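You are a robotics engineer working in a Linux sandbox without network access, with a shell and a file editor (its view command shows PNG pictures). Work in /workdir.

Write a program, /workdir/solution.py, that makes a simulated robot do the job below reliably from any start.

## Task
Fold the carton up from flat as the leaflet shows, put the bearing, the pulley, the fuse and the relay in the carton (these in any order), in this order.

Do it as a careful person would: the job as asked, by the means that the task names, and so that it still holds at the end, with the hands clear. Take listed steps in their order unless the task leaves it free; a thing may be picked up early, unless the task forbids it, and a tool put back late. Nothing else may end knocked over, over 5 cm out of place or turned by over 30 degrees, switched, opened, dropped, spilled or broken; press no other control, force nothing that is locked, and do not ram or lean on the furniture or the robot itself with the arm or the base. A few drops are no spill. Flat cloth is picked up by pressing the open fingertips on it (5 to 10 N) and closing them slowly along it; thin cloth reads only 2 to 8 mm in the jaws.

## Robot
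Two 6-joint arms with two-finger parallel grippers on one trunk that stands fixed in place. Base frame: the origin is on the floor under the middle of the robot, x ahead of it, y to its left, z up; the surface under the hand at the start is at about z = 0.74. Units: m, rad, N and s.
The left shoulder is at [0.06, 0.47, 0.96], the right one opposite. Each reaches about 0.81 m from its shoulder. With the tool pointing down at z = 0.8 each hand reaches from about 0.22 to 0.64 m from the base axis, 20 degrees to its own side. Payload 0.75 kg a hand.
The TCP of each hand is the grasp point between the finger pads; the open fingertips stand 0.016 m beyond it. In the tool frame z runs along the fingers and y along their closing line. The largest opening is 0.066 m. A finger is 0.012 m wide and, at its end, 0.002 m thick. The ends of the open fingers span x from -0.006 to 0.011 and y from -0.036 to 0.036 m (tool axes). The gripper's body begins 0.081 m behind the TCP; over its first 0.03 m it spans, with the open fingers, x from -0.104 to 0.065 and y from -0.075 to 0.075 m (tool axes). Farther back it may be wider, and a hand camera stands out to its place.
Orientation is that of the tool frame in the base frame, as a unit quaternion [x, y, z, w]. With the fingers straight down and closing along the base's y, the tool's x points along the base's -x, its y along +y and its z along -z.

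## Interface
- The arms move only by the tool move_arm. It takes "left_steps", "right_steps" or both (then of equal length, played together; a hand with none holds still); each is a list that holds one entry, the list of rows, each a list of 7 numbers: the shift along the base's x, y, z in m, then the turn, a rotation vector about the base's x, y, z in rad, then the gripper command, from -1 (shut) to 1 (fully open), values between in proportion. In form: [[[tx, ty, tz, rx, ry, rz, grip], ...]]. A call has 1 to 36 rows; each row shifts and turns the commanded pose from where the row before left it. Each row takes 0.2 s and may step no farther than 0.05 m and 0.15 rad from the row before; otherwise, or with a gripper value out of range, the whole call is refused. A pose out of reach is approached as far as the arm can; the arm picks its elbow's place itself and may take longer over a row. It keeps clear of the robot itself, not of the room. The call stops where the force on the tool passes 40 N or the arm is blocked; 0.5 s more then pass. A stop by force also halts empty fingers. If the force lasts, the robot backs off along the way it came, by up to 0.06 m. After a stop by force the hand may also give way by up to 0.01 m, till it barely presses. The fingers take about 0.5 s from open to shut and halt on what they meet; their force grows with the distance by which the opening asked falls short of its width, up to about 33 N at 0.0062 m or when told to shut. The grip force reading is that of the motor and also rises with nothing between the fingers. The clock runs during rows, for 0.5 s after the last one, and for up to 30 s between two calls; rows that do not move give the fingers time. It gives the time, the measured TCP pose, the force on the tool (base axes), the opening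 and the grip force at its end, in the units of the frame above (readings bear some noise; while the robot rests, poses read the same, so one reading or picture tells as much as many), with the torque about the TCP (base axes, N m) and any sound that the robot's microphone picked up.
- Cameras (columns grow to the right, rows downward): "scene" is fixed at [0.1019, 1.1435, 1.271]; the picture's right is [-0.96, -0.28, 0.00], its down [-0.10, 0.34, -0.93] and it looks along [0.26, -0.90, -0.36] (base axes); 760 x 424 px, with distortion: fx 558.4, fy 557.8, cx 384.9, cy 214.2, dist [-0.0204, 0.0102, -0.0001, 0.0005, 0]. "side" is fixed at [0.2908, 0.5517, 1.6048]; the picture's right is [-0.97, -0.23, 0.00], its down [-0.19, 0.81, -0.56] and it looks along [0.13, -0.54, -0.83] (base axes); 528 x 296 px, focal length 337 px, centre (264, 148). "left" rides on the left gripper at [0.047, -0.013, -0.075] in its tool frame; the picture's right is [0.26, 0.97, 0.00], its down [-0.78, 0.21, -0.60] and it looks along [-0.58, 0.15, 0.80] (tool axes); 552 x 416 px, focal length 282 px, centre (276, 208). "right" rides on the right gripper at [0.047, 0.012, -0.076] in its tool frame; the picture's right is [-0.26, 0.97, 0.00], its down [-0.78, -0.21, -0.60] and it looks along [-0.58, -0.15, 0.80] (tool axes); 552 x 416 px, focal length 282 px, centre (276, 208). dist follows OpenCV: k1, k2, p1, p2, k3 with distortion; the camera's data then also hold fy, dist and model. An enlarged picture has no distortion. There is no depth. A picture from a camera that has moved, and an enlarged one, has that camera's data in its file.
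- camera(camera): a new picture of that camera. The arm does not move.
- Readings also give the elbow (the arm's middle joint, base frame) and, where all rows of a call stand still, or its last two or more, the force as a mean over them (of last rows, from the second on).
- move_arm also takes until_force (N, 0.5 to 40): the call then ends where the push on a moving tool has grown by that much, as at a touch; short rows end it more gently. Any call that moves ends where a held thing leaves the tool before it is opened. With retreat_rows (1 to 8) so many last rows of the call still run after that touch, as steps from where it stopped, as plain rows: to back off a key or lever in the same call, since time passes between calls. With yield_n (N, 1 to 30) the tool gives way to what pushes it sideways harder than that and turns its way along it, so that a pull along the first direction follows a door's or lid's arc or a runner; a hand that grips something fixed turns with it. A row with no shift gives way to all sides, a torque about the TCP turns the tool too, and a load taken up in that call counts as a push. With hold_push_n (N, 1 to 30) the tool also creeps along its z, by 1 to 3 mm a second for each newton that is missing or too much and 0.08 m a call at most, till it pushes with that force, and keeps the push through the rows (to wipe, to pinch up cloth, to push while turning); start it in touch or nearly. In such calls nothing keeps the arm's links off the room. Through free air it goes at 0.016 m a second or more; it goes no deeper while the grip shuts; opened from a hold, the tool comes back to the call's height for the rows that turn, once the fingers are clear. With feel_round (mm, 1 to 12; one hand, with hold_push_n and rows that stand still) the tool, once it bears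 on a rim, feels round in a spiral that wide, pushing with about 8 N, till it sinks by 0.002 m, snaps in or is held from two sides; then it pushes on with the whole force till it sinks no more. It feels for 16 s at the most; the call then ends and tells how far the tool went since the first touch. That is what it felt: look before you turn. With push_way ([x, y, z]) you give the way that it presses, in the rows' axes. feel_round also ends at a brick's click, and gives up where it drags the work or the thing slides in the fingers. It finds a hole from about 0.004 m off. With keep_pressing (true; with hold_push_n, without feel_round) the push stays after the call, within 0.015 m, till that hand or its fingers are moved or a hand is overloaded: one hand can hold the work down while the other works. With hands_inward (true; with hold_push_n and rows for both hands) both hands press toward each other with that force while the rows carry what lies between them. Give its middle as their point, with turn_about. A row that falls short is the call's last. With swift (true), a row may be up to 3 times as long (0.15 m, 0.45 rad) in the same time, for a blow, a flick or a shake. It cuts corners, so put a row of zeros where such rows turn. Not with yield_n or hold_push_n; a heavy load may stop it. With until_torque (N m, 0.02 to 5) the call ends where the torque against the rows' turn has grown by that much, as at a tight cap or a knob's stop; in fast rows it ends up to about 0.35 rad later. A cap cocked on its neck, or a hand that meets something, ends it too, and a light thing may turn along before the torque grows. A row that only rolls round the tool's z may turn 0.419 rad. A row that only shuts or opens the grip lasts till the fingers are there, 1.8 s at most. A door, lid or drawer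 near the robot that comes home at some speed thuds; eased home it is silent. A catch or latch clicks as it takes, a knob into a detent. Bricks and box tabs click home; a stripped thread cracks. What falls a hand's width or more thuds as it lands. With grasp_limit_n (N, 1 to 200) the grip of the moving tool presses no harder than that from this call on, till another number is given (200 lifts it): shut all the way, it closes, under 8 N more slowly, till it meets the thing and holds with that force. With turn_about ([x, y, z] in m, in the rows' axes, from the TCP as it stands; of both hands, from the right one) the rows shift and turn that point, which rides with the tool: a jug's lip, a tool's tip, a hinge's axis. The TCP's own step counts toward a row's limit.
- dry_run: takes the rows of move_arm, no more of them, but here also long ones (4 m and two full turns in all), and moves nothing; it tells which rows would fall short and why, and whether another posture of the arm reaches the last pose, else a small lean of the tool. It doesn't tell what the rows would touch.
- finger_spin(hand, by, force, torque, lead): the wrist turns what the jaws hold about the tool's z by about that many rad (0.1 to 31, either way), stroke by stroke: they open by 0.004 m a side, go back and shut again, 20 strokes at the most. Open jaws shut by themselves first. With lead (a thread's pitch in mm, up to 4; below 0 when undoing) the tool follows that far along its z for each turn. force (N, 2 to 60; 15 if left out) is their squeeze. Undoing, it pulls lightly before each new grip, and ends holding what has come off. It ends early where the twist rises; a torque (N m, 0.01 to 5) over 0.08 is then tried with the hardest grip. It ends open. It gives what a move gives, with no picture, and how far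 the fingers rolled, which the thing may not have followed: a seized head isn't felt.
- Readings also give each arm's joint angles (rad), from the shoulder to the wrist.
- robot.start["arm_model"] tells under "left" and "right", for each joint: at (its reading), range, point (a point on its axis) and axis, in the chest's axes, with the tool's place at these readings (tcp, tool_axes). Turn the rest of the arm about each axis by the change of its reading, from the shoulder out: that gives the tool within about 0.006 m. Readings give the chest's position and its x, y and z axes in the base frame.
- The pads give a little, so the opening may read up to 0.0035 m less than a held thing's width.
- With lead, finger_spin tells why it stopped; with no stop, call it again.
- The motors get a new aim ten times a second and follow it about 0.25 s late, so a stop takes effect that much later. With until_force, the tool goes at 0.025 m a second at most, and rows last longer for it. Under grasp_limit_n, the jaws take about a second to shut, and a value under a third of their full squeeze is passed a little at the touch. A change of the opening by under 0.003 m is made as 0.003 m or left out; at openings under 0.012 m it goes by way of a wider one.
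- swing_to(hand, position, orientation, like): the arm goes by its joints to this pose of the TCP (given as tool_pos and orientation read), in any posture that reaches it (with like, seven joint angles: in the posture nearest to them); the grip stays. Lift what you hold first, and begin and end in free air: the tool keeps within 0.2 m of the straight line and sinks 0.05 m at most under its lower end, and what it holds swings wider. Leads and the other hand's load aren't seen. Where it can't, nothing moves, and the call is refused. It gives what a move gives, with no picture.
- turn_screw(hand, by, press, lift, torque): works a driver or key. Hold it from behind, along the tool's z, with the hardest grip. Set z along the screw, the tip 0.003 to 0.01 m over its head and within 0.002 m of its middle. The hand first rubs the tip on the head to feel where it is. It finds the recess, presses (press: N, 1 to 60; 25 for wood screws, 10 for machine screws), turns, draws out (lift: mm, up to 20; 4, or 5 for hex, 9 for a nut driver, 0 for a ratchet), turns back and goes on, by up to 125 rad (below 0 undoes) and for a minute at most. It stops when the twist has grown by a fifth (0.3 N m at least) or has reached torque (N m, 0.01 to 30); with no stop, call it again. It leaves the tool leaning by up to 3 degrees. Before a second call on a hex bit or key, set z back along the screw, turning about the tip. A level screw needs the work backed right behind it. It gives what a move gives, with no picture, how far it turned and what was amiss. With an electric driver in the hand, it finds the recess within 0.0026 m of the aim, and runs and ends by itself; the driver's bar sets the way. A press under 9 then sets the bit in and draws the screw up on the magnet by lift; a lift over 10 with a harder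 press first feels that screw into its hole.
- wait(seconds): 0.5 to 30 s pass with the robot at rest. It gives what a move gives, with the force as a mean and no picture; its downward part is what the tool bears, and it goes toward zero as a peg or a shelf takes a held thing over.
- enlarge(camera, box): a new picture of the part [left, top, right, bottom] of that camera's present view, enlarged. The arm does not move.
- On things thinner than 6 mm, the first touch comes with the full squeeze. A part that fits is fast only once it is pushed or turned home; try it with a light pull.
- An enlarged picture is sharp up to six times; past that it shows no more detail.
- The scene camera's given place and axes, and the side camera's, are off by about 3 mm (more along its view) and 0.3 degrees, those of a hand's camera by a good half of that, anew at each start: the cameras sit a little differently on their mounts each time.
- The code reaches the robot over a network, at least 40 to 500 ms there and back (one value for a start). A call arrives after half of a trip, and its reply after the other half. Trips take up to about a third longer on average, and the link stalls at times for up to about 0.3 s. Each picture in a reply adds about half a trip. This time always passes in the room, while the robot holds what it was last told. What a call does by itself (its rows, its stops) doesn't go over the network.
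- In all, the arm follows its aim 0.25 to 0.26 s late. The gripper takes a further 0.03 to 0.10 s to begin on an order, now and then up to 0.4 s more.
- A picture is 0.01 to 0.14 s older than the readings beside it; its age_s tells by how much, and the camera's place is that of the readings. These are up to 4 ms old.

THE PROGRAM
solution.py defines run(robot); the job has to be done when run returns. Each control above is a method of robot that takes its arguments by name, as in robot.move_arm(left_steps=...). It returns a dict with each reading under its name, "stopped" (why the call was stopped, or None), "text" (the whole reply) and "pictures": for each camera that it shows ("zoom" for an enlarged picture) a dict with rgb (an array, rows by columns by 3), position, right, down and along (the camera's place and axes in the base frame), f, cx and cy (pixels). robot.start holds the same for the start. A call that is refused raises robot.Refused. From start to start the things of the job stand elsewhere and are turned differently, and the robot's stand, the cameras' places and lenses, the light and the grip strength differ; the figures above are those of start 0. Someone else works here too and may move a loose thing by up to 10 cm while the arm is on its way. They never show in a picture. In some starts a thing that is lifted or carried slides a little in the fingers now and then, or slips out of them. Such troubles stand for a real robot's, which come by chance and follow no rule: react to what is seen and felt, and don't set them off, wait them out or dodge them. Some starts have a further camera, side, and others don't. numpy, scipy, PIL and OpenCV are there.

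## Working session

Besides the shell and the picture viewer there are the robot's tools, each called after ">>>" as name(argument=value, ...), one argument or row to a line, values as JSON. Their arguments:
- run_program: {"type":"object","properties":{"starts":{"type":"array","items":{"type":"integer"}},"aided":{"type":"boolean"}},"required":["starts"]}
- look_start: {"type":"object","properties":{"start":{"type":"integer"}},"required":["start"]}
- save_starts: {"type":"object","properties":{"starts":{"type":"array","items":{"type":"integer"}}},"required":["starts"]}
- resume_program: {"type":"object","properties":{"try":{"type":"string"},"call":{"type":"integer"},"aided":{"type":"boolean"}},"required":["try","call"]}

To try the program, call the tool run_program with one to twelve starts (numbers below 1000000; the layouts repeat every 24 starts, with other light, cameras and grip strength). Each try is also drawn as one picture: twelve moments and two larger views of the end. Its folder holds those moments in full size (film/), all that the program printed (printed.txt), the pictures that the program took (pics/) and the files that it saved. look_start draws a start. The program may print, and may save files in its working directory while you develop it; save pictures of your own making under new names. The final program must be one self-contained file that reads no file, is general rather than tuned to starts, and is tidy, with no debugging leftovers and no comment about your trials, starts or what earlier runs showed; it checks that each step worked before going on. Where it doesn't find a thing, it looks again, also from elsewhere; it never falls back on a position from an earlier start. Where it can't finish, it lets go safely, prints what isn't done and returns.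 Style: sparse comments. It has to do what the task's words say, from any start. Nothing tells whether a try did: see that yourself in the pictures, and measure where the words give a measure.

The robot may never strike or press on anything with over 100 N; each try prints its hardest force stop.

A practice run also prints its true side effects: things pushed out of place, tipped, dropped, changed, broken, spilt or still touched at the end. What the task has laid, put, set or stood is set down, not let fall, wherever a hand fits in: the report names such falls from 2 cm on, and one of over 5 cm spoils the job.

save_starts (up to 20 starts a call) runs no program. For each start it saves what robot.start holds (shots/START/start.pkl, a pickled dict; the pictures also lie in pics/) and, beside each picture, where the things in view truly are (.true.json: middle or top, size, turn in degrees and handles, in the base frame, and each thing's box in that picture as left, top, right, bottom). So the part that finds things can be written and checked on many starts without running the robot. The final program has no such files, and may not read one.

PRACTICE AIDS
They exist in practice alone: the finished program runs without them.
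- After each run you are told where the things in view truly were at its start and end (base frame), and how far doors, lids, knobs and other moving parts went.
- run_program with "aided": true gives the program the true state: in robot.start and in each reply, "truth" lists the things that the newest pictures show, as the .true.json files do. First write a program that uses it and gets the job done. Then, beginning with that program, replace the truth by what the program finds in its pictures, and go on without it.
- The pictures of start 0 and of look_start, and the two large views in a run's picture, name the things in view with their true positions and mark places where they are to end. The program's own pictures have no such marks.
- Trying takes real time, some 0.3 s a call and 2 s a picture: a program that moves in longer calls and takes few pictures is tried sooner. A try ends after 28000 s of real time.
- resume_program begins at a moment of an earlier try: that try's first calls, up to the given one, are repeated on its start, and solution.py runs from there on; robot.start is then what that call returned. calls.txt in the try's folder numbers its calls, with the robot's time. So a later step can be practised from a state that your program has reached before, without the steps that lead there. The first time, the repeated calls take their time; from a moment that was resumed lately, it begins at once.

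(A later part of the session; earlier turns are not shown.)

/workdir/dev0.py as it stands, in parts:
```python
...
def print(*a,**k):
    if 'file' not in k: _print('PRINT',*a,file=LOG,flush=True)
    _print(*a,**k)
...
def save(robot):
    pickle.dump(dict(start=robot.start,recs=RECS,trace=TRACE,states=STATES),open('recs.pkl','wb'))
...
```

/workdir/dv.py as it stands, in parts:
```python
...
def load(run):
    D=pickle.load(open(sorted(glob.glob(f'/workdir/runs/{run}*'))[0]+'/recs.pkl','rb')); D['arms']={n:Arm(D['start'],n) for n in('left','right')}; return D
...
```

View /workdir/runs/095_start226/film.png

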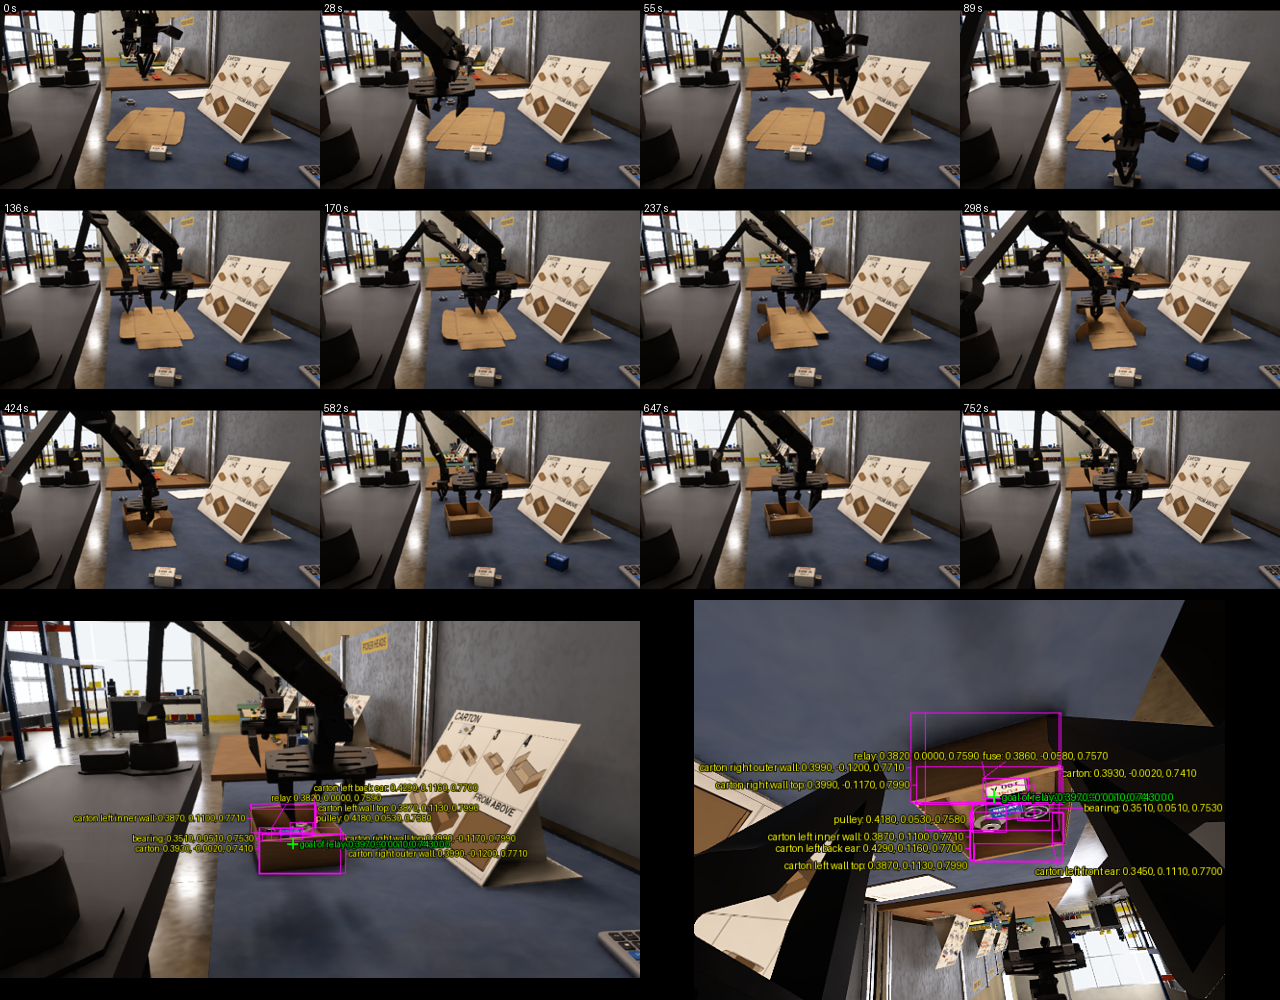

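```bash
cd /workdir && sed -n 1184,1410p solution.py
```

```text
class Packer:
    """Finds the parts, keeps them out of the way of the folding, and sets them in the carton."""

    SLOTS = {"bearing": (-0.053, -0.033), "pulley": (-0.053, 0.033), "relay": (0.002, 0), "fuse": (0.057, 0)}
    SIGHTS = ([(0.3, 0.36), (0.44, 0.44), (0.58, 0.3)],
              [(0.22, 0.3), (0.4, 0.22), (0.36, 0.56), (0.56, 0.5), (0.68, 0.28)])

    def __init__(self, bench):
        self.bench, self.rig, self.carton = bench, bench.rig, bench.carton
        self.parts, self.table = parts(), np.zeros(GRID.shape[:2], bool)

    def nearer(self, point):
        return self.rig.left if point[1] > 0 else self.rig.right

    def views(self, points, distance):
        axes = {arm: facing(arm.away(p), np.interp(arm.span(p), [0.4, 0.7], [0, 32])) for arm, p in points.items()}
        self.rig.travel({arm: [aimed_at(points[arm], axes[arm], distance)] for arm in points})
        return [self.rig.view(arm) for arm in points]

    def glance(self, points, distance):
        """What each hand's camera shows around its point: a list of (part, score, place, yaw, shape)."""
        finds = []
        for view in self.views(points, distance):
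            self.table |= (view.kind_at(GRID) < 0) & view.near()
            finds += [(part, *fit) for part, fit in spot_parts(view, self.parts).items()]
        return finds

    def survey(self, sights):
        finds = [find for x, y in sights
                 for find in self.glance({arm: np.array([x, -arm.side * y, TABLE]) for arm in self.rig.arms}, 0.3)]
        return sorted(finds, key=lambda find: -find[1])

    def confirm(self, part, place):
        """Looks from close by, where one part is not taken for another."""
        arm = self.nearer(place)
        self.bench.clear_for(arm)
        for _ in range(3):
            finds = [find for find in self.glance({arm: place}, 0.21) if find[0] is part]
            if not finds:
                return False
            if norm(finds[0][2] - place) < 0.025:
                part.place, part.yaw, part.shape = finds[0][2:]
                return True
            place = finds[0][2]
        return False

    def locate(self, part):
        if part.place is not None and self.confirm(part, part.place):
            return
        for sights in self.SIGHTS:
            for place in [find[2] for find in self.survey(sights) if find[0] is part][:3]:
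                if self.confirm(part, place):
                    return
        part.upset = True
        raise Setback(f"the {part.name} is not to be seen")

    def explore(self):
        for part, _, place, *_ in reversed(self.survey(self.SIGHTS[0])):
            part.place = place
        cover = self.table.sum(1)
        self.bench.table_edge = GRID[np.argmax(cover > 0.25 * cover.max()), 0, 0]

    @staticmethod
    def upright(arm, point, heading, give=0):
        """Tool axes that close across the heading and lean no more than it takes to reach the point; and that lean.
        The heading turns toward the lean by `give` times as much, which keeps the fingers level."""
        away, shy = arm.away(point), np.interp(point[0], [0.2, 0.28], [25, 0])
        across = np.degrees(np.arctan2(np.cross(heading, away)[2], heading @ away))
        for lean in range(0, 45, 2):
            axes = facing(turn(np.radians(np.clip(across, -give * lean, give * lean)) * Z) @ heading, 0)
            axes = turn(np.radians(lean) * np.cross(away, Z) + np.radians(shy) * Y) @ axes
            if arm.stretch(point + 0.016 * Z, axes) < np.interp(lean, [8, 24], [0.575, 0.592]):
                break
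        return axes, lean + shy

    def grip(self, part):
        """The arm for the part, its pose around it, and how far it leans there."""
        arm = self.nearer(part.place)
        away, along = arm.away(part.place), np.array([cos(part.yaw), sin(part.yaw), 0])
        axes, lean = self.upright(arm, part.place, away if part.shape.round else np.sign(along @ away) * along, 0.9)
        height = 0.007 + OPEN / 2 * abs(axes[2, 1])
        return arm, tip_at(part.place + 0.014 * Z + axes[:, 2] * (height - 0.014) / axes[2, 2], axes, OPEN), lean

    def pick(self, part):
        rig, (arm, (position, axes, _), _) = self.rig, self.grip(part)
        rig.travel({arm: [(position - 0.045 * axes[:, 2], axes, OPEN)]})
        rig.move({arm: [(position, None, None), STAY]}, 0.012)
        rig.move({arm: [(None, None, 0)] * 5})
        if not part.fills(arm):
            raise Setback(f"the jaws missed the {part.name}")
        return arm, position, axes

    def set_down(self, arm, part, position, axes, height):
        """Carries the part at this height of the TCP, lowers it till it stands, and lets go."""
        rig, level = self.rig, TABLE + height
        try:
            rig.move({arm: [(np.r_[arm.target()[0][:2], level], None, None)]}, 0.02, carrying=True)
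            rig.move({arm: [(np.r_[position[:2], level], axes, None), STAY]}, 0.03, free=True, carrying=True)
            # A part that has slid down in the jaws stands early.
            for above in 0.028, 0.018, 0.008:
                rig.move({arm: [(position + above * Z, None, None)]}, 0.015, carrying=True)
                if arm.force[2] > 14:
                    break
            if not part.fills(arm):
                raise Setback(f"the {part.name} slipped out")
            rig.touch_down({arm: STAY}, 14)
        finally:
            part.place = np.r_[arm.tip()[:2], TABLE]
        if arm.pose()[0][2] > position[2] + 0.032:
            raise Setback(f"the {part.name} came down on something")
        arm.relax()
        rig.move({arm: [STAY] * 2 + [(None, None, min(arm.opening + 0.011, OPEN))] * 4})
        rig.move({arm: [(np.r_[arm.target()[0][:2], level], None, None)]}, 0.02)

    def take_to(self, part, goal, height):
        """Picks the part up and sets it down where goal(arm, position, axes) says; failing that, where it was."""
        part.upset = True
        arm, position, axes = self.pick(part)
        try:
            self.set_down(arm, part, *goal(arm, position, axes), height)
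        except Setback:
            if arm.width == 0 and part.fills(arm):
                arm.relax()
                self.set_down(arm, part, position, axes, height)
            raise
        part.upset = False

    def parking_place(self, part):
        arm, x, y = self.nearer(part.place), GRID[..., 0], GRID[..., 1]
        span = np.linalg.norm((GRID - arm.points[1])[..., :2], axis=-1)
        handy = (-arm.side * y > 0.42) & (x > 0.31) & (span < 0.53)
        for room in 0.065, 0.05, 0.04:
            free = GRID[handy & (around(self.table, room) > 0.96) & (self.gap(part) > room + 0.05)]
            if len(free):
                return free[np.linalg.norm(free - part.place, axis=1).argmin()]
        raise Setback(f"there is no room for the {part.name}")

    def park(self, part):
        shift = self.parking_place(part) - part.place
        self.take_to(part, lambda arm, position, axes: (position + shift, axes), 0.07)

    def move_aside(self, part):
        for _ in range(3):
            self.locate(part)
            if abs(part.place[1]) > 0.37 or part.place[0] > max(0.61, self.bench.table_edge + 0.31):
                return
            self.park(part)
        raise Setback(f"the {part.name} is still in the way")

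    def gap(self, part, points=GRID):
        """Distance of the points from the other parts."""
        places = [other.place for other in self.parts if other is not part and other.place is not None]
        return np.min([np.linalg.norm(points - place, axis=-1) for place in places or [NONE]], 0)

    def lies_inside(self, part):
        """Looks into the carton, if that is where the part was let go. Only its top keeps its colour there."""
        if part.place is None or norm(part.place - self.carton.point(0, 0, 0)) > 0.16:
            return False
        for arm in self.nearer(part.place), self.rig.other(self.nearer(part.place)):
            self.bench.clear_for(arm)
            view, = self.views({arm: self.carton.point(arm.side * 0.02, 0, 0)}, 0.24)
            top = view.sample(np.maximum(*colours(view).values()), view.project(GRID + part.shape.top * Z)) > 0.3
            share = around(top, 0.02) * (self.carton.holds(GRID) & (self.gap(part) > 0.038))
            if share.max() > 0.5:
                part.place = np.median(GRID[share > 0.9 * share.max()], 0)
                return True
        return False

    def room_for(self, part):
        """The part's own place in the carton or, if another has fallen there, the roomiest one."""
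        own = self.carton.point(*self.SLOTS[part.name], 0)
        spots = GRID[(abs(self.carton.local(GRID)[..., :2]) < [0.055, 0.028]).all(-1)]
        return own if self.gap(part, own) > 0.04 else spots[self.gap(part, spots).argmax()]

    def follow_carton(self, arm):
        """Looks where the carton is now; what lies in it has gone along."""
        carton = self.carton
        packed = {p: carton.local(p.place) for p in self.parts if p.place is not None and carton.holds(p.place)}
        self.bench.look([arm])
        for part, spot in packed.items():
            part.place = carton.point(*spot)

    def pack(self, part):
        def slot(arm, position, axes):
            self.follow_carton(self.rig.other(arm))
            point = self.room_for(part) + 0.01 * Z
            axes = self.upright(arm, point, self.carton.v)[0]
            return tip_at(point, axes, 0)[:2]

        for _ in range(4):
            if self.lies_inside(part):
                return
            self.locate(part)
            if self.carton.holds(part.place):
                return
            if self.grip(part)[2] > 8:
                self.park(part)
            else:
                self.take_to(part, slot, 0.125)
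        raise Setback(f"the {part.name} is still outside")


def do_job(bench, packer):
    """Gives the steps that are left undone."""
    folding = Folder(bench).steps()
    packing = [(f"put the {part.name} in the carton", packer.pack, part) for part in packer.parts]
    if not (bench.insist("find the blank", bench.find_blank) and bench.insist("look over the table", packer.explore)):
        return folding + packing
    for part in packer.parts:
        bench.insist(f"move the {part.name} aside", packer.move_aside, part, tries=3)
    for index, step in enumerate(folding):
        if not bench.insist(*step):
            return folding[index:] + packing
    for step in packing:
        bench.insist(*step)
    # Packing a part again only looks, if it still lies in the carton.
    return [step for step in packing if not bench.insist(*step, tries=2)]


def run(robot):
    bench = Bench(robot)
    undone = do_job(bench, Packer(bench))
    bench.withdraw()
    if undone:
        print("Not done: " + "; ".join(step[0] for step in undone) + ".")
    else:
        print("The carton is folded and holds all four parts.")
```

```bash
cd /workdir && python3 - <<'E'
from PIL import Image, ImageDraw
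import json
names=['362_left','363_right','372_left','378_right','384_left','391_left','394_left','399_right','411_left']
W,H=552,416
im=Image.new('RGB',(W*3,H*3))
for i,n in enumerate(names):
    p=Image.open(f'runs/095_start226/pics/{n}.png').convert('RGB')
    j=json.load(open(f'runs/095_start226/pics/{n}.json'))
    print(n,{k:j[k] for k in j if k in('position','t','age_s')})
    ImageDraw.Draw(p).text((5,5),n,fill=(255,255,0))
    im.paste(p,((i%3)*W,(i//3)*H))
im.save('/tmp/m226.png')
E
cat mk.sh; cat mkr.py | head -60; ls src
```

```text
362_left {'position': [0.3763, 0.3302, 0.9281], 'age_s': 0.114}
363_right {'position': [0.3848, -0.3316, 0.9316], 'age_s': 0.111}
372_left {'position': [0.2526, 0.4219, 0.9408], 'age_s': 0.135}
378_right {'position': [0.3875, -0.3302, 0.9314], 'age_s': 0.138}
384_left {'position': [0.2507, 0.4201, 0.9422], 'age_s': 0.125}
391_left {'position': [0.2528, 0.4149, 0.944], 'age_s': 0.114}
394_left {'position': [0.2664, 0.376, 0.9435], 'age_s': 0.137}
399_right {'position': [0.3862, -0.3319, 0.9312], 'age_s': 0.108}
411_left {'position': [0.3039, 0.1143, 0.9402], 'age_s': 0.136}
#!/bin/bash
cd /workdir; cat src/[a-z]_*.py dev0.py $1 > solution.py; python3 -m py_compile solution.py
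# usage: mkr.py RUN stepcall body.py  -> builds solution.py that restores the bench; prints the call to resume at
import sys,glob,pickle,numpy as np,subprocess,re
run,call,body=sys.argv[1],int(sys.argv[2]),sys.argv[3]
d=sorted(glob.glob(f'runs/{run}*'))[0]; D=pickle.load(open(d+'/recs.pkl','rb')); S=D['states'][call]
import zlib
if S.get('table'): S['table']=zlib.compress(S['table'])
def plain(x):
    if isinstance(x,dict): return {k:plain(v) for k,v in x.items()}
    if isinstance(x,(list,tuple)): return [plain(v) for v in x]
    if isinstance(x,np.ndarray): return x.tolist()
    if isinstance(x,np.generic): return x.item()
    return x
open('x_r.py','w').write(f'''
SAVED={plain(S)!r}
def restore(robot):
    b=Bench(robot); b.carton.state=dict(SAVED['state']); b.table_edge=SAVED['edge']
    for a,s in zip(b.rig.arms,SAVED['arms']):
        a.offset,a.mount,a.bias=(np.array(s[k]) for k in ('offset','mount','bias'))
        if 'command' in s: a.command=tuple(map(np.array,s['command'])); a.aim=np.array(s['aim']); a.heading=np.array(s['heading']); a.width=s['width']
    k=Packer(b)
    for p,(place,yaw,*_) in zip(k.parts,SAVED['parts']): p.place,p.yaw=(None if place is None else np.array(place)),yaw
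    if SAVED.get('table'):
        import zlib; k.table=np.unpackbits(np.frombuffer(zlib.decompress(SAVED['table']),np.uint8))[:k.table.size].reshape(k.table.shape)>0
    return b,k
'''+open(body).read())
subprocess.run(['./mk.sh','x_r.py'])
L=open(d+'/calls.txt').read().split('\n'); print(d); print('\n'.join(l[:90] for l in L if re.match(r'\s*(\d+)',l) and abs(int(re.match(r'\s*(\d+)',l).group(1))-call)<4))
a_base.py
b_vision.py
c_robot.py
d_bench.py
e_fold.py
f_parts.py
g_run.py
```

View /tmp/m226.png

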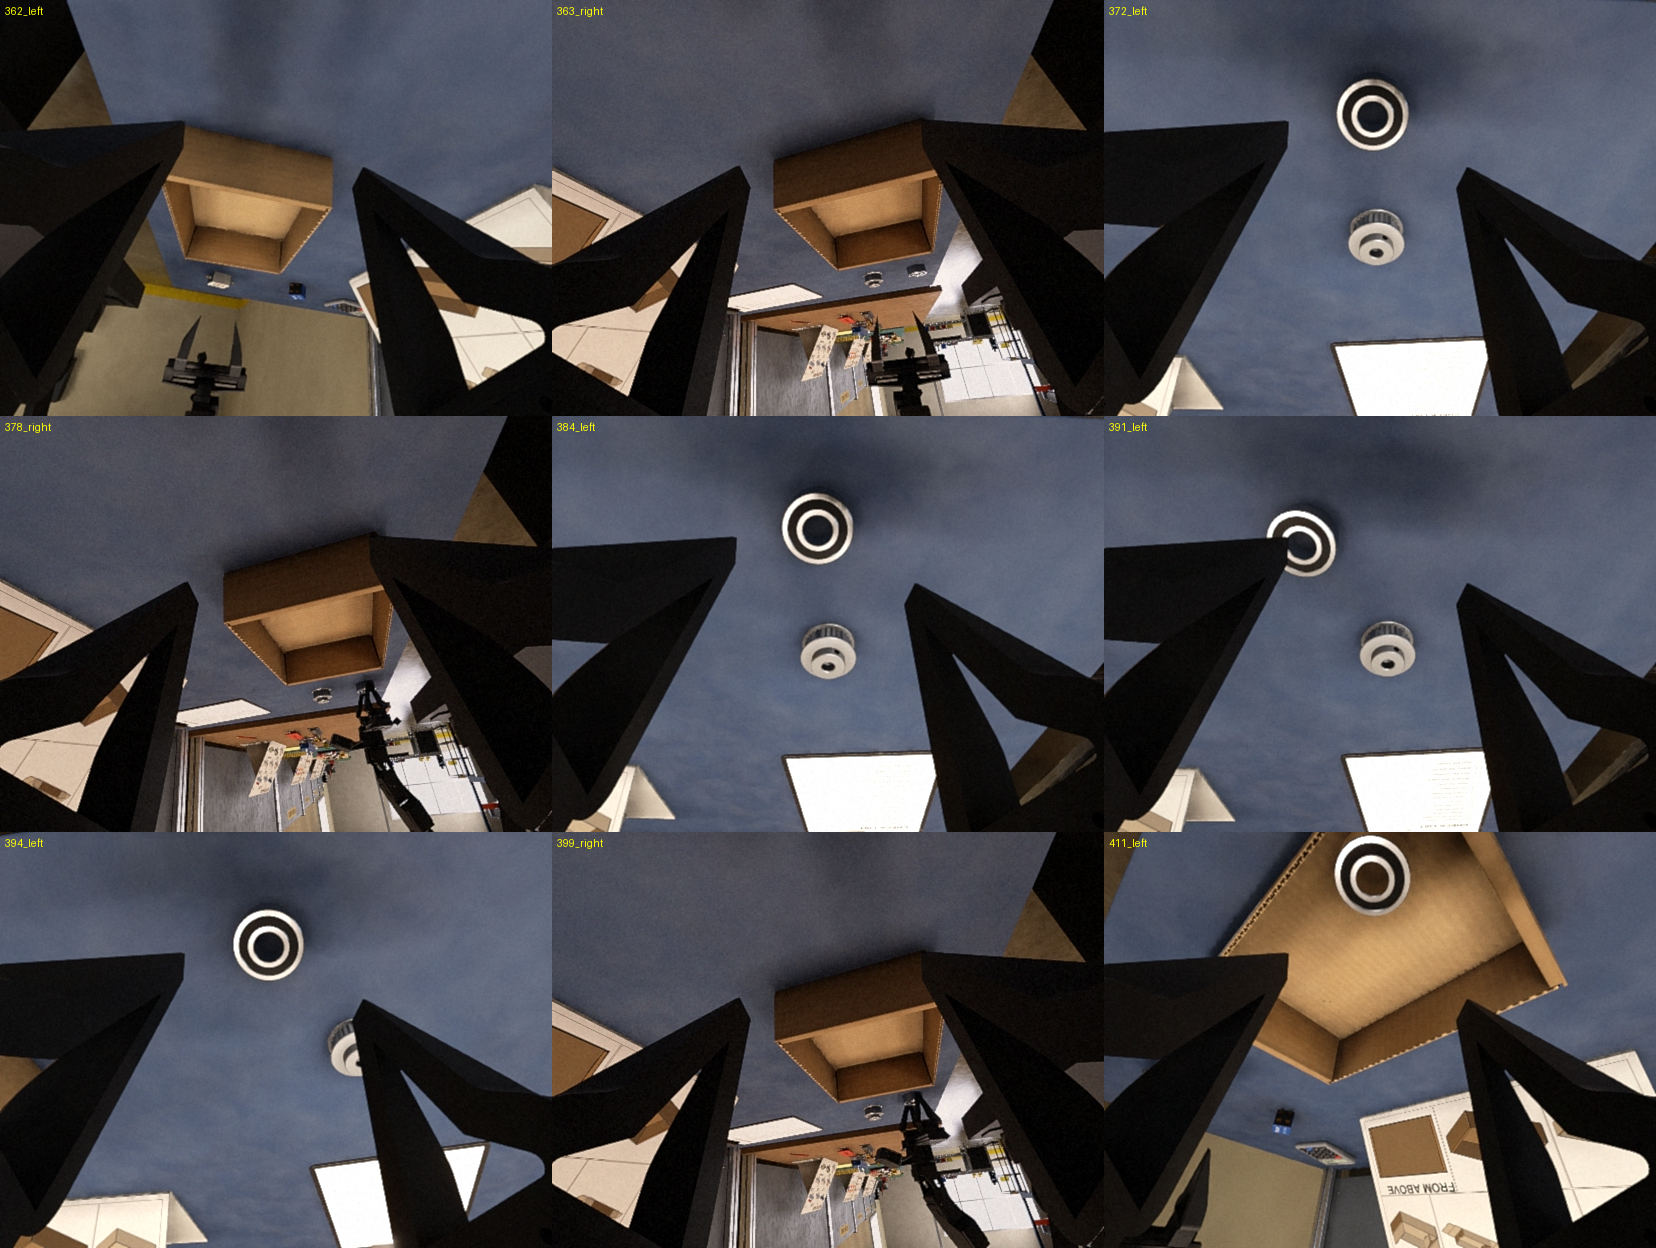

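```bash
cd /workdir && cat src/c_robot.py; cat src/d_bench.py; cat dev0.py
```

```text
def sidewise(arm, u, lean, tilt=0):
    """Fingers down and closing across the carton; the hand leans to its own end, and by tilt away from the robot."""
    v = np.cross(Z, u)
    return tool_axes(-Z - arm.side * tan(lean) * u - tan(tilt) / cos(lean) * v, -arm.side * v)


def endwise(arm, u, lean, tilt=0):
    """As sidewise, but closing along the carton."""
    return tool_axes(-Z - arm.side * tan(lean) * u - tan(tilt) * np.cross(Z, u), -u)


def aimed_at(point, axes, distance, width=OPEN):
    """The pose from which the hand's camera sees the point clear of the fingers."""
    return point - axes @ (distance * unit([-0.27, 0, 0.96]) + [0.047, 0, -0.075]), axes, width


class Rig:
    """Both arms and their cameras."""

    def __init__(self, robot):
        self.robot = robot
        self.left, self.right = self.arms = Arm(robot.start, "left"), Arm(robot.start, "right")
        self.clicks, self.views = 0, {}

    def other(self, arm):
        return self.left if arm is self.right else self.right

    def take(self, reply):
        for arm in self.arms:
            arm.read(reply)
        self.views.clear()
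        self.clicks += sum(line.count("click") for line in reply["text"].split("\n") if line.startswith("heard"))
        return reply

    def view(self, arm):
        return View(self.robot.camera(camera=arm.name)["pictures"][arm.name], arm)

    def move(self, ways, step=0.035, swing=0.12, free=False, carrying=False):
        """Moves each arm of `ways` along its way. In free air the arms learn how far they miss."""
        before = {arm: arm.q.copy() for arm in ways}
        plans = {arm: arm.plan(ways.get(arm, [STAY]), step, swing) for arm in self.arms if arm in ways or arm.holding}
        length = max(map(len, plans.values()))
        plans = {arm: plan + plan[-1:] * (length - len(plan)) for arm, plan in plans.items()}
        poses = {arm: arm.commands(plan) for arm, plan in plans.items()}
        done = 0
        while done < length:
            done = self.send(plans, poses, done, carrying)
        for arm in ways if free else ():
            arm.learn(abs(arm.q - before[arm]) > 0.01)

    def travel(self, goals, carrying=False):
        """Takes each hand up, over and down to its goal, a list of poses."""
        ways = {}
        for arm, way in goals.items():
            arm.relax()
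            (here, axes), (there, turned, width) = arm.target(), way[0]
            ways[arm] = [(np.maximum(here, ALOFT), axes, None), (np.maximum(there, ALOFT), turned, width), *way, STAY]
        self.move(ways, free=True, carrying=carrying)

    def send(self, plans, poses, first, carrying):
        """Plays as many stations from `first` on as one call takes; gives the next one to play."""
        rows, stations = {arm: [] for arm in plans}, []
        for index in range(first, len(next(iter(plans.values())))):
            steps = {arm: np.r_[poses[arm][index][0] - arm.command[0], turn_of(poses[arm][index][1] @ arm.command[1].T)]
                     for arm in plans}
            n = int(np.ceil(max(max(norm(s[:3]) / 0.049, norm(s[3:]) / 0.148, 0.1) for s in steps.values())))
            if len(stations) + n > 36:
                break
            stations += [index] * n
            for arm, step in steps.items():
                arm.command, (arm.aim, arm.width) = poses[arm][index], plans[arm][index]
                rows[arm] += [[*map(float, step / n), float(np.clip(2 * arm.width / OPEN - 1, -1, 1))]] * n
        try:
            reply = self.take(self.robot.move_arm(**{arm.name + "_steps": [rows[arm]] for arm in rows}))
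        except self.robot.Refused as refusal:
            raise Setback(f"a move was refused: {refusal}")
        reason = reply["stopped"]
        if not reason:
            return stations[-1] + 1
        row = re.search(r"row (\d+)", reason)
        reached = stations[min(int(row.group(1)), len(stations)) - 1] if row else first
        for arm in self.arms:
            if arm in plans or arm.name in reason:
                arm.halt(plans[arm][reached][1] if arm in plans else arm.width)
        # Card that brushes both fingers passes for a held thing.
        if "left the tool" in reason and not carrying:
            return reached
        raise Setback(reason.split(";")[0])

    def touch_down(self, poses, force):
        """Lowers the hands to these poses and pushes down till the force reads this much; the push stays on."""
        ways = {arm: [pose] for arm, pose in poses.items()}
        while ways:
            for arm in ways:
                arm.push = arm.push - np.clip(force - arm.force[2], 2.5, 5) * Z
            self.move(ways, step=0.005)
            ways = {arm: [STAY] for arm in ways if arm.force[2] < force - 2 and norm(arm.push) < 45}
        for arm in poses:
            if arm.force[2] < 0.6 * force:
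                raise Setback("a fingertip found nothing to stand on")
            position, axes = arm.target()
            standing = arm.inverse(np.r_[position[:2], arm.pose()[0][2]], axes, arm.aim)
            arm.aim, arm.load, arm.push = standing, arm.aim + arm.effort(arm.aim) - standing, NONE


class Sighting:
    """Where one hand's camera saw the flat blank, in the camera's own axes, and how surely."""

    def __init__(self, carton, view, state, matches):
        (axes, *_), (origin, *_) = carton.frames(state)
        panel, points, pixels, normal = matches
        self.view, self.mark = view, points.mean(0)
        middle = origin + axes @ self.mark
        self.seen = view.axes.T @ (middle - view.position), view.axes.T @ axes
        spokes = carton.placed(state, panel, points) - middle
        shown = [view.project(middle + view.axes @ nudge[:3] + spokes @ turn(view.axes @ nudge[3:]).T)
                 for nudge in 1e-5 * np.eye(7, 6, -1)]
        slope = np.sum((np.array(shown[1:]) - shown[0]) * normal, 2) / 1.5e-5
        covariance = np.linalg.inv(slope @ slope.T) + np.diag([7e-4] * 3 + [2e-3] * 3) ** 2
        self.weight = np.linalg.inv(np.linalg.cholesky(covariance))

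    def misfit(self, axes, origin):
        view = self.view
        return self.weight @ np.r_[self.seen[0] - view.axes.T @ (origin + axes @ self.mark - view.position),
                                   turn_of(self.seen[1] @ axes.T @ view.axes)]


def calibrate(arms, carton, sightings):
    """Finds the joints' zero errors, the cameras' seats and the blank's pose that agree with all sightings."""
    spread = np.tile([0.025, 0.015, 0.015, 0.04, 0.03, 0.03] + [0.0012] * 3 + [0.003] * 3, len(arms))

    def errors(guess):
        state = {**carton.state, **dict(zip(carton.POSE, guess[:3] * [0.01, 0.01, 1] + pose))}
        (axes, *_), (origin, *_) = carton.frames(state)
        for arm, values in zip(arms, (guess[3:] * spread).reshape(-1, 12)):
            arm.offset, arm.mount = values[:6], values[6:]
        for s in sightings:
            s.view.place(s.view.arm.offset, s.view.arm.mount)
        return state, np.array([s.misfit(axes, origin) for s in sightings]).reshape(-1, 6)

    pose = np.array([carton[key] for key in carton.POSE])
    fit = least_squares(lambda guess: np.r_[errors(guess)[1].ravel(), guess[3:], guess[:3] / 2],
                        np.zeros(3 + len(spread)), loss="soft_l1", f_scale=2, ftol=1e-4)
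    carton.state, misses = errors(fit.x)
    return np.linalg.norm(misses, axis=1)


class Bench:
    """The robot and what it knows of the things on its table."""

    def __init__(self, robot):
        self.robot, self.rig, self.carton, self.table_edge = robot, Rig(robot), Carton(), None

    def look_pose(self, arm, lean=25):
        end = self.carton.point(arm.side * 0.17, 0, 0)
        end[:2] = np.clip(end[0], 0.37, 0.47), -arm.side * np.clip(-arm.side * end[1], 0.14, 0.26)
        return aimed_at(end, sidewise(arm, -Y, lean), 0.25)

    def clear_for(self, arm):
        """Takes the other hand out of the middle of the table."""
        other = self.rig.other(arm)
        if -other.side * other.target()[0][1] < 0.16:
            self.rig.travel({other: [self.look_pose(other)]})

    def withdraw(self):
        """Opens the hands a little and takes them clear, by turns in case they are in each other's way."""
        waiting = sorted(self.rig.arms, key=lambda arm: arm.holding)
        for arm in waiting * 4:
            if arm not in waiting:
                continue
            try:
                arm.relax()
                position, axes = arm.pose()
                if position[2] < ALOFT[2] - 0.01:
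                    loose, back = min(arm.opening + 0.012, OPEN), position - 0.03 * axes[:, 2]
                    self.rig.move({arm: [(position, axes, loose), STAY, STAY, (back, None, None)]})
                self.rig.travel({arm: [self.look_pose(arm)]})
                waiting.remove(arm)
            except Setback:
                continue

    def insist(self, what, step, *arguments, tries=5):
        """Tries the step till it works; tells whether it did."""
        for _ in range(tries):
            try:
                step(*arguments)
                return True
            except Setback as setback:
                print(f"Trying to {what}: {setback}.")
                self.withdraw()
        return False

    def find_blank(self):
        """Finds the flat blank, and from it how the arms' readings are off."""
        rig, carton, sightings = self.rig, self.carton, []
        scene = View(self.robot.camera(camera="scene")["pictures"]["scene"])
        state = carton.search_pose([scene], {**carton.state, "x": 0.45, "y": 0, "yaw": 0}, 0.2, 90, 0.02)
        state = carton.search_pose([scene], state, 0.024, 8, 0.008)
        carton.state = carton.refine([scene], state, carton.POSE, (5, 3, 2))[0]
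        freedom = {**carton.POSE, "z": 0.02, "roll": 5, "pitch": 5}
        for hold, lean, back, distance in ((sidewise, 25, 0, 0.25), (endwise, 40, 0, 0.24), (endwise, 12, 0.06, 0.21),
                                           (sidewise, 10, 0, 0.19), (sidewise, 35, 0.06, 0.3)):
            ends = {arm: np.minimum(carton.point(arm.side * 0.17, 0, 0), [0.47, 1, 1]) - back * X for arm in rig.arms}
            for arm, end in ends.items():
                end[1] = -arm.side * max(-arm.side * end[1], 0.14)
            rig.travel({arm: [aimed_at(end, hold(arm, -Y, lean), distance)] for arm, end in ends.items()})
            for view in map(rig.view, rig.arms):
                state = carton.search_pose([view], carton.state, 0.07, 12, 0.01)
                state, (matches,), share = carton.refine([view], state, freedom, (24, 16, 10, 6, 4, 3))
                if share > 0.8 and len(matches[0]) > 60:
                    sightings.append(Sighting(carton, view, state, matches))
            misses = calibrate(rig.arms, carton, sightings)
        sightings = [s for s, miss in zip(sightings, misses) if miss < 5]
        if len(sightings) < len(misses):
            calibrate(rig.arms, carton, sightings)
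        if min(sum(s.view.arm is arm for s in sightings) for arm in rig.arms) < 3:
            raise Setback("the blank was not seen alike from all sides")

    def look(self, arms, *doubts):
        """Brings the carton's pose up to date, and the creases in doubt; each doubt lists the settings to try."""
        rig, views = self.rig, []
        for lean in 25, 8:
            if views or not set(arms) <= set(rig.views):
                rig.travel({arm: [self.look_pose(arm, lean)] for arm in arms})
                rig.views = {arm: rig.view(arm) for arm in arms}
            views += [rig.views[arm].within(self.table_edge) for arm in arms]
            if self.carton.fit(views, doubts, held=any(arm.holding for arm in rig.arms)):
                return
        raise Setback("the carton is not where it was looked for")


# ---- dev shim
import pickle,time,sys
LOG=open('log.txt','w'); RECS=[]; TRACE=[]; KNOWN={}; CALLS=[0]; VERBOSE=[1]; STATES={}
def log(*a):
    print(*[np.round(x,4).tolist() if isinstance(x,(np.ndarray,list,tuple,float,np.floating)) else x for x in a],file=LOG,flush=True)
_print=print
def print(*a,**k):
    if 'file' not in k: _print('PRINT',*a,file=LOG,flush=True)
    _print(*a,**k)
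def mm(x): return np.round(np.asarray(x)*1000).astype(int).tolist()
def angles():
    T=KNOWN; flip='carton' in T and abs(T['carton']['yaw']-90)<60; tr=str.maketrans('lrfb','rlbf') if flip else {}
    return ' '.join(f"{n}={a:.0f}" for n,a in sorted((''.join(w[0] for w in n.split()[1:]).translate(tr),t['now']) for n,t in T.items() if 'now' in t) if abs(a)>2.5)
def tpose():
    t=KNOWN.get('carton'); return f"c={mm(t['centre'][:2])} {t['yaw']%180-90:.0f}"+(f" tilt{t['tilt']}" if t['tilt'] else '') if t else ''
def short(k): return 'xlr'[0]*0+(k if isinstance(k,str) else {'wall':lambda:'xbf'[k[1]]+'w','ear':lambda:'xrl'[k[1]]+'xbf'[k[2]]+'e'}.get(k[0],lambda:'xrl'[k[1]]+{'outer':'ow','top':'wt','inner':'iw'}[k[0]])())
_take=Rig.take
def take(s,r):
    CALLS[0]+=1; KNOWN.update({t['name']:t for t in r.get('truth',[])}); s.last=r; _take(s,r)
    if r['stopped']: log('STOP',CALLS[0],r['stopped'])
    ex=[l for l in r['text'].split('\n') if l.startswith('heard')]
    if ex: log('  TXT',CALLS[0],*ex)
    for a in s.arms: TRACE.append((a.name,r['t'],a.command,a.aim.copy(),a.q.copy(),a.heading.copy(),a.bias.copy(),np.array(a.push),np.r_[a.force,r[a.name+'_wrist_torque']],CALLS[0],a.opening))
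    return r
Rig.take=take
def view(s,arm):
    r=s.robot.camera(camera=arm.name); CALLS[0]+=1; KNOWN.update({t['name']:t for t in r.get('truth',[])}); v=View(r['pictures'][arm.name],arm)
    RECS.append(dict(n=CALLS[0],h=arm.name,pic=v.picture,q=arm.q.copy(),reading=arm.reading,off=arm.offset.copy(),mount=arm.mount.copy(),truth=dict(KNOWN),opening=arm.opening,state=dict(B[0].carton.state))); return v
Rig.view=view
B=[None]; P=[None]
def wrap(cls,name,after=None,before=None):
    f=getattr(cls,name)
    def g(s,*a,**k):
        if before: before(s,*a,**k)
        r=f(s,*a,**k)
        if after: after(s,r,*a,**k)
        return r
    setattr(cls,name,g)
def nm(a): return [getattr(x,'name',x) for x in a]
def at(f):
    p=f.carton.local(f.arm.tip(f.toward))*1000; return np.round([p[0]*f.arm.side,p[1],p[2]-f.ground*1000]).astype(int).tolist()
def fgo(f,r,*pts,**k):
    if VERBOSE[0]>1: h=f.rig.other(f.arm); h=h if h.holding else None; log('   ',np.round(pts[-1][:3]).astype(int).tolist(),'at',at(f),'lag%.0f'%f.lag,'w%.0f'%(f.arm.opening*1e3),f.arm.force.round().astype(int).tolist(),int(norm(h.force)) if h else '',angles())
wrap(Finger,'go',fgo)
wrap(Finger,'plant',lambda f,r,*a:log('  plant',at(f),'ground %.1f'%(f.ground*1e3),'F',int(norm(f.arm.force))))
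wrap(Folder,'press',lambda s,r,spots,lean:log('  press',*[f"{a.name[0]} z{(a.tip()[2]-TABLE)*1e3:.1f} v{s.carton.local(a.tip())[1]*1e3:.0f} F{a.force.round().astype(int).tolist()} r{a.stretch(*a.pose()):.2f}" for a in spots],angles()))
for n in 'lift_ear','pull_wall','flatten_ear','overfold_wall','fold_ear','sweep_ear','push_wall','lift_flap','raise_end','roll_end','seat_end':
    wrap(Folder,n,lambda s,r,*a,n=n:log(CALLS[0],n,*nm(a),'' if r is None else r,'|',angles()))
_refine=Carton.refine; SHARE=[0,0,None]
def refine(s,*a):
    r=_refine(s,*a); SHARE[:]=r[2],sum(len(m[0]) for m in r[1]),r[0]; return r
Carton.refine=refine
def looked(b,r,arms,*doubts):
    c=b.carton; creases=[k for d in doubts for k in d[0]]; RECS[-1]['doubts']=doubts; RECS[-1]['narms']=len(arms)
    log(CALLS[0],'look',''.join(a.name[0] for a in arms),mm([c['x'],c['y']]),'%.1f z%.1f q%.2f n%d'%(c['yaw'],SHARE[2]['z']*1e3,*SHARE[:2]),*['%s=%.0f'%(short(k),c[k]) for k in creases],'|',tpose(),angles(True) if creases else '')
wrap(Bench,'look',looked)
def snap(b,what,*a,**k):
    log('==',CALLS[0],what); STATES[CALLS[0]]=dict(state=dict(b.carton.state),edge=b.table_edge,arms=[dict(offset=a.offset,mount=a.mount,bias=a.bias.copy(),command=a.command,aim=a.aim.copy(),heading=a.heading.copy(),width=a.width) for a in b.rig.arms],parts=[(p.place,p.yaw) for p in P[0].parts] if P[0] else [],table=np.packbits(P[0].table).tobytes() if P[0] else None)
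wrap(Bench,'insist',before=snap)
_init=Bench.__init__
def init(s,robot): _init(s,robot); B[0]=s; KNOWN.update({t['name']:t for t in robot.start.get('truth',[])})
Bench.__init__=init
_cal=calibrate
def calibrate(*a):
    r=_cal(*a)
    if len(r)>7 or VERBOSE[0]>1: log('cal',r.round(1))
    return r
def save(robot):
    pickle.dump(dict(start=robot.start,recs=RECS,trace=TRACE,states=STATES),open('recs.pkl','wb'))
_move=Rig.move
def rmove(s,ways,*a,**k):
    _move(s,ways,*a,**k)
    if VERBOSE[0] and sys._getframe(1).f_code.co_name=='rock':
        a=list(ways)[0]; c=B[0].carton; p=c.local(a.tip())*1000; z=a.pose()[1][:,2]
        log('    rock',[round(p[0]*a.side),round(p[2])],'lean %.0f w%.1f'%(np.degrees(np.arcsin(-a.side*z@c.u)),a.opening*1e3),a.force.round().astype(int).tolist(),angles())
Rig.move=rmove
_angles=angles; LASTA=[set()]
def angles(full=False):
    now=_angles().split(); 
    if full: LASTA[0]=set(now); return ' '.join(now)
    gone=[n+'=0' for n in {x.split('=')[0] for x in LASTA[0]}-{x.split('=')[0] for x in now}]
    out=[x for x in now if x not in LASTA[0]]+gone; LASTA[0]=set(now); return ' '.join(out)

wrap(Packer,'__init__',lambda s,r,*a:P.__setitem__(0,s))
def tp(n):
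    t=KNOWN.get(n); return f"{mm(t['centre'])} {t['yaw']%180:.0f}"+(f" tilt{t['tilt']}" if t.get('tilt') else '') if t else ''
wrap(Packer,'confirm',lambda s,r,p,pl:log(CALLS[0],'confirm',p.name,*([mm(p.place[:2]),int(p.yaw%180),'shape',p.shapes.index(p.shape)] if r else ['NO',mm(pl[:2])]),'|',tp(p.name)))
wrap(Packer,'survey',lambda s,r,si:log(CALLS[0],'survey',*[f"{p.name[0]}{sc:.2f}{(pl[:2]*100).round().astype(int).tolist()}" for p,sc,pl,*y in r]))
wrap(Packer,'explore',lambda s,r:log('edge',s.bench.table_edge))
wrap(Packer,'pick',lambda s,r,p:log(CALLS[0],'pick',p.name,'tip',mm(r[0].tip()-TABLE*Z),'lean %.0f w%.1f'%(np.degrees(np.arccos(-r[2][2,2])),r[0].opening*1e3),r[0].force.round().astype(int).tolist()))
def sd(s,r,*a,**k):
    if sys._getframe(3).f_code.co_name=='set_down':
        for arm in a[0]: log(CALLS[0],'down',mm(arm.tip()-TABLE*Z),'local',mm(B[0].carton.local(arm.tip())[:2]),'w%.1f'%(arm.opening*1e3),arm.force.round().astype(int).tolist())
wrap(Rig,'touch_down',sd)

wrap(Packer,'lies_inside',lambda s,r,p:log(CALLS[0],'inside',p.name,mm(p.place[:2]),'|',tp(p.name)) if r else None)
def sd2(s,r,*a,**k):
    if sys._getframe(2).f_code.co_name=='seat_end':
        for arm in a[0]: log('  seat',mm(B[0].carton.local(arm.tip())),arm.force.round().astype(int).tolist(),angles())
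wrap(Rig,'touch_down',sd2)
```

```bash
cd /workdir && cat > solution.py <<'E'
def run(robot):
    s = robot.start
    print(s["t"], s["stopped"], s["left_tool_pos"], s["left_ft_force"], s["left_opening"])
    r = robot.camera(camera="left")
    for t in r.get("truth", []):
        if t["name"] in ("bearing", "pulley"):
            print(t)
E
cat src/a_base.py | sed -n 1,200p
```

```text
"""Folds a roll-end tray carton from its flat blank and puts four parts in it."""
import itertools
import re

import cv2
import numpy as np
from scipy.ndimage import map_coordinates
from scipy.optimize import least_squares
from scipy.spatial.transform import Rotation

X, Y, Z = np.eye(3)
NONE = np.zeros(3)
TABLE = 0.74
OPEN = 0.066
THICK = 0.003
SIDES = (-1, 1)
ALOFT = np.array([-np.inf, -np.inf, TABLE + 0.125])
STAY = (None, None, None)
CELL = 0.004
GRID = np.array([[(x, y, TABLE) for y in np.arange(-0.7, 0.7, CELL)] for x in np.arange(0.12, 0.86, CELL)])


class Setback(Exception):
    """A step did not go as planned."""


def sin(degrees):
    return np.sin(np.radians(degrees))


def cos(degrees):
    return np.cos(np.radians(degrees))


def tan(degrees):
    return np.tan(np.radians(degrees))


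def norm(vector):
    return float(np.linalg.norm(vector))


def unit(vector):
    return np.asarray(vector, float) / max(norm(vector), 1e-9)


def turn(vector):
    return Rotation.from_rotvec(vector).as_matrix()


def turn_of(matrix):
    return Rotation.from_matrix(matrix).as_rotvec()


def tool_axes(along, closing):
    z = unit(along)
    y = unit(closing - (closing @ z) * z)
    return np.column_stack([np.cross(y, z), y, z])


def facing(heading, lean):
    """Fingers down and closing across the heading; the hand, with its camera behind it, leans back by this much."""
    return tool_axes(-Z + tan(lean) * heading, np.cross(Z, heading))


def fingertip(axes, width, finger):
    """From the TCP to the end of the finger on the side of the vector `finger`, or to the middle."""
    side = 0 if finger is None else np.sign(axes[:, 1] @ finger)
    return axes @ [0.003, side * width / 2, 0.016]


def tip_at(point, axes, width, finger=None):
    return point - fingertip(axes, width, finger), axes, width


class Arm:
    """Kinematics of one arm, and commands that allow for its soft, sticky joints."""

    JOINTS = [0, 1, 3, 4, 5, 6]
    STICTION = np.array([1.7, 0, 6, 2.5, 3.8, 2.5]) / 1000
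    LOADED_STICTION = np.array([0, 0.75, 0, 0, 0, 0])
    STIFFNESS = np.array([90, 250, 270, 60, 90, 10.0])
    SAG = np.array([0, 2.26, 2.05, 2.5, 3, 0]) / 1000
    MOST_LOAD = np.array([0.05, 0.012, 0.012, 0.02, 0.02, 0.02])

    def __init__(self, start, name):
        model = start["arm_model"][name]
        chest, origin = np.array(start["chest axes"]).T, np.array(start["chest position"])
        self.name, self.side = name, 1 if name == "right" else -1
        self.home = np.array(model["at"])[self.JOINTS]
        self.limits = np.array(model["range"])[self.JOINTS]
        self.points = np.array(model["point"])[self.JOINTS] @ chest.T + origin
        self.axes = np.array([unit(chest @ model["axis"][j]) for j in self.JOINTS])
        self.tcp = chest @ model["tcp"] + origin
        self.tool = Rotation.from_matrix(chest @ np.array(model["tool_axes"]).T).as_matrix()
        self.offset, self.mount = np.zeros(6), np.zeros(6)
        self.bias, self.heading = np.zeros(6), np.zeros(6)
        self.relax()
        self.read(start)
        self.halt(OPEN)

    def halt(self, width):
        """At the start and after a stop, the arm is told to stay where it is."""
        self.aim, self.width, self.command = self.q.copy(), width, self.forward(self.q - self.sag(self.q))[:2]

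    def read(self, reply):
        position = np.array(reply[self.name + "_tool_pos"])
        axes = Rotation.from_quat(reply[self.name + "_orientation"]).as_matrix()
        self.reading = position, axes
        self.opening = reply[self.name + "_opening"]
        self.force = np.array(reply[self.name + "_ft_force"])
        # The pose reads finer than the joint angles do.
        q = np.array(reply[self.name + "_joint angles"])[self.JOINTS]
        p, r, jacobian, _ = self.forward(q)
        weight = np.repeat([1e4, 1e3], 3)
        a, miss = jacobian * weight[:, None], np.r_[position - p, turn_of(axes @ r.T)] * weight
        self.q = q + np.linalg.solve(a.T @ a + np.eye(6) / 0.002 ** 2, a.T @ miss)

    def forward(self, q):
        r, t, axes, points = np.eye(3), NONE, [], []
        for axis, point, step in zip(self.axes, self.points, turn(self.axes * (q - self.home)[:, None])):
            axes.append(r @ axis)
            points.append(r @ point + t)
            r, t = r @ step, t + r @ (point - step @ point)
        p, axes, points = r @ self.tcp + t, np.array(axes), np.array(points)
        return p, r @ self.tool, np.vstack([np.cross(axes, p - points).T, axes.T]), points

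    def inverse(self, position, axes, q):
        weight = np.repeat([1, 0.2], 3)
        for _ in range(60):
            p, r, jacobian, _ = self.forward(q + self.offset)
            a, miss = jacobian * weight[:, None], np.r_[position - p, turn_of(axes @ r.T)] * weight
            if norm(miss) < 1e-4:
                break
            step = np.linalg.solve(a.T @ a + 1e-4 * np.eye(6), a.T @ miss)
            q = np.clip(q + step / max(1, abs(step).max() / 0.3), *self.limits.T)
        if norm(miss) > 1e-3:
            raise Setback(f"the {self.name} hand does not reach {np.round(position, 2)}")
        return q

    def sag(self, q):
        p, r, jacobian, points = self.forward(q)
        torque = np.zeros(6)
        for mass, centre, n in (0.8, points[1:3].mean(0), 2), (0.9, points[3], 3), (0.9, p - 0.11 * r[:, 2], 6):
            torque[:n] += np.sum(jacobian[3:].T[:n] * np.cross(centre - points[:n], -9.81 * mass * Z), 1)
        return torque * self.SAG

    def pose(self):
        return self.forward(self.q + self.offset)[:2]

    def target(self):
        return self.forward(self.aim + self.offset)[:2]

    def tip(self, finger=None):
        position, axes = self.pose()
        return position + fingertip(axes, self.opening, finger)

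    def away(self, point):
        return unit((point - self.points[1]) * [1, 1, 0])

    def span(self, point):
        return norm((point - self.points[1])[:2])

    def stretch(self, position, axes):
        """Distance from the shoulder to the wrist at this pose of the tool."""
        return norm(position - 0.2 * axes[:, 2] - self.points[1])

    def relax(self):
        self.push, self.load, self.holding = NONE, np.zeros(6), False

    def learn(self, moved):
        """Makes up for the miss after a move in free air. A gross one means that the robot has changed its command."""
        if norm(self.pose()[0] - self.target()[0]) > 0.009:
            self.command = self.command_for(self.q)
        else:
            self.bias += 0.2 * moved * np.clip(self.aim - self.q, -0.008, 0.008)

    def strain(self):
        """Leans harder into a load that holds the hand back."""
        self.load = np.clip(self.load + 0.5 * (self.aim - self.q), -self.MOST_LOAD, self.MOST_LOAD)

    def plan(self, way, step, swing):
        """Joint angles and openings along straight lines through (position, axes, width); None keeps one."""
        (p, r), q, width, stations = self.target(), self.aim, self.width, []
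        for position, axes, wanted in way:
            position, axes = p if position is None else position, r if axes is None else axes
            wanted, twist = width if wanted is None else wanted, turn_of(axes @ r.T)
            n = max(1, int(np.ceil(max(norm(position - p) / step, norm(twist) / swing) - 1e-6)))
            for t in np.arange(1, n + 1) / n:
                q = self.inverse(p + t * (position - p), turn(t * twist) @ r, q)
                stations.append((q, width + t * (wanted - width)))
            p, r, width = position, axes, wanted
        return stations

    def effort(self, q):
        return self.forward(q)[2][:3].T @ self.push / self.STIFFNESS

    def command_for(self, q):
        """The pose to ask for so that the arm, heading as it is, comes to q and pushes with self.push there."""
        sag = self.sag(q)
```

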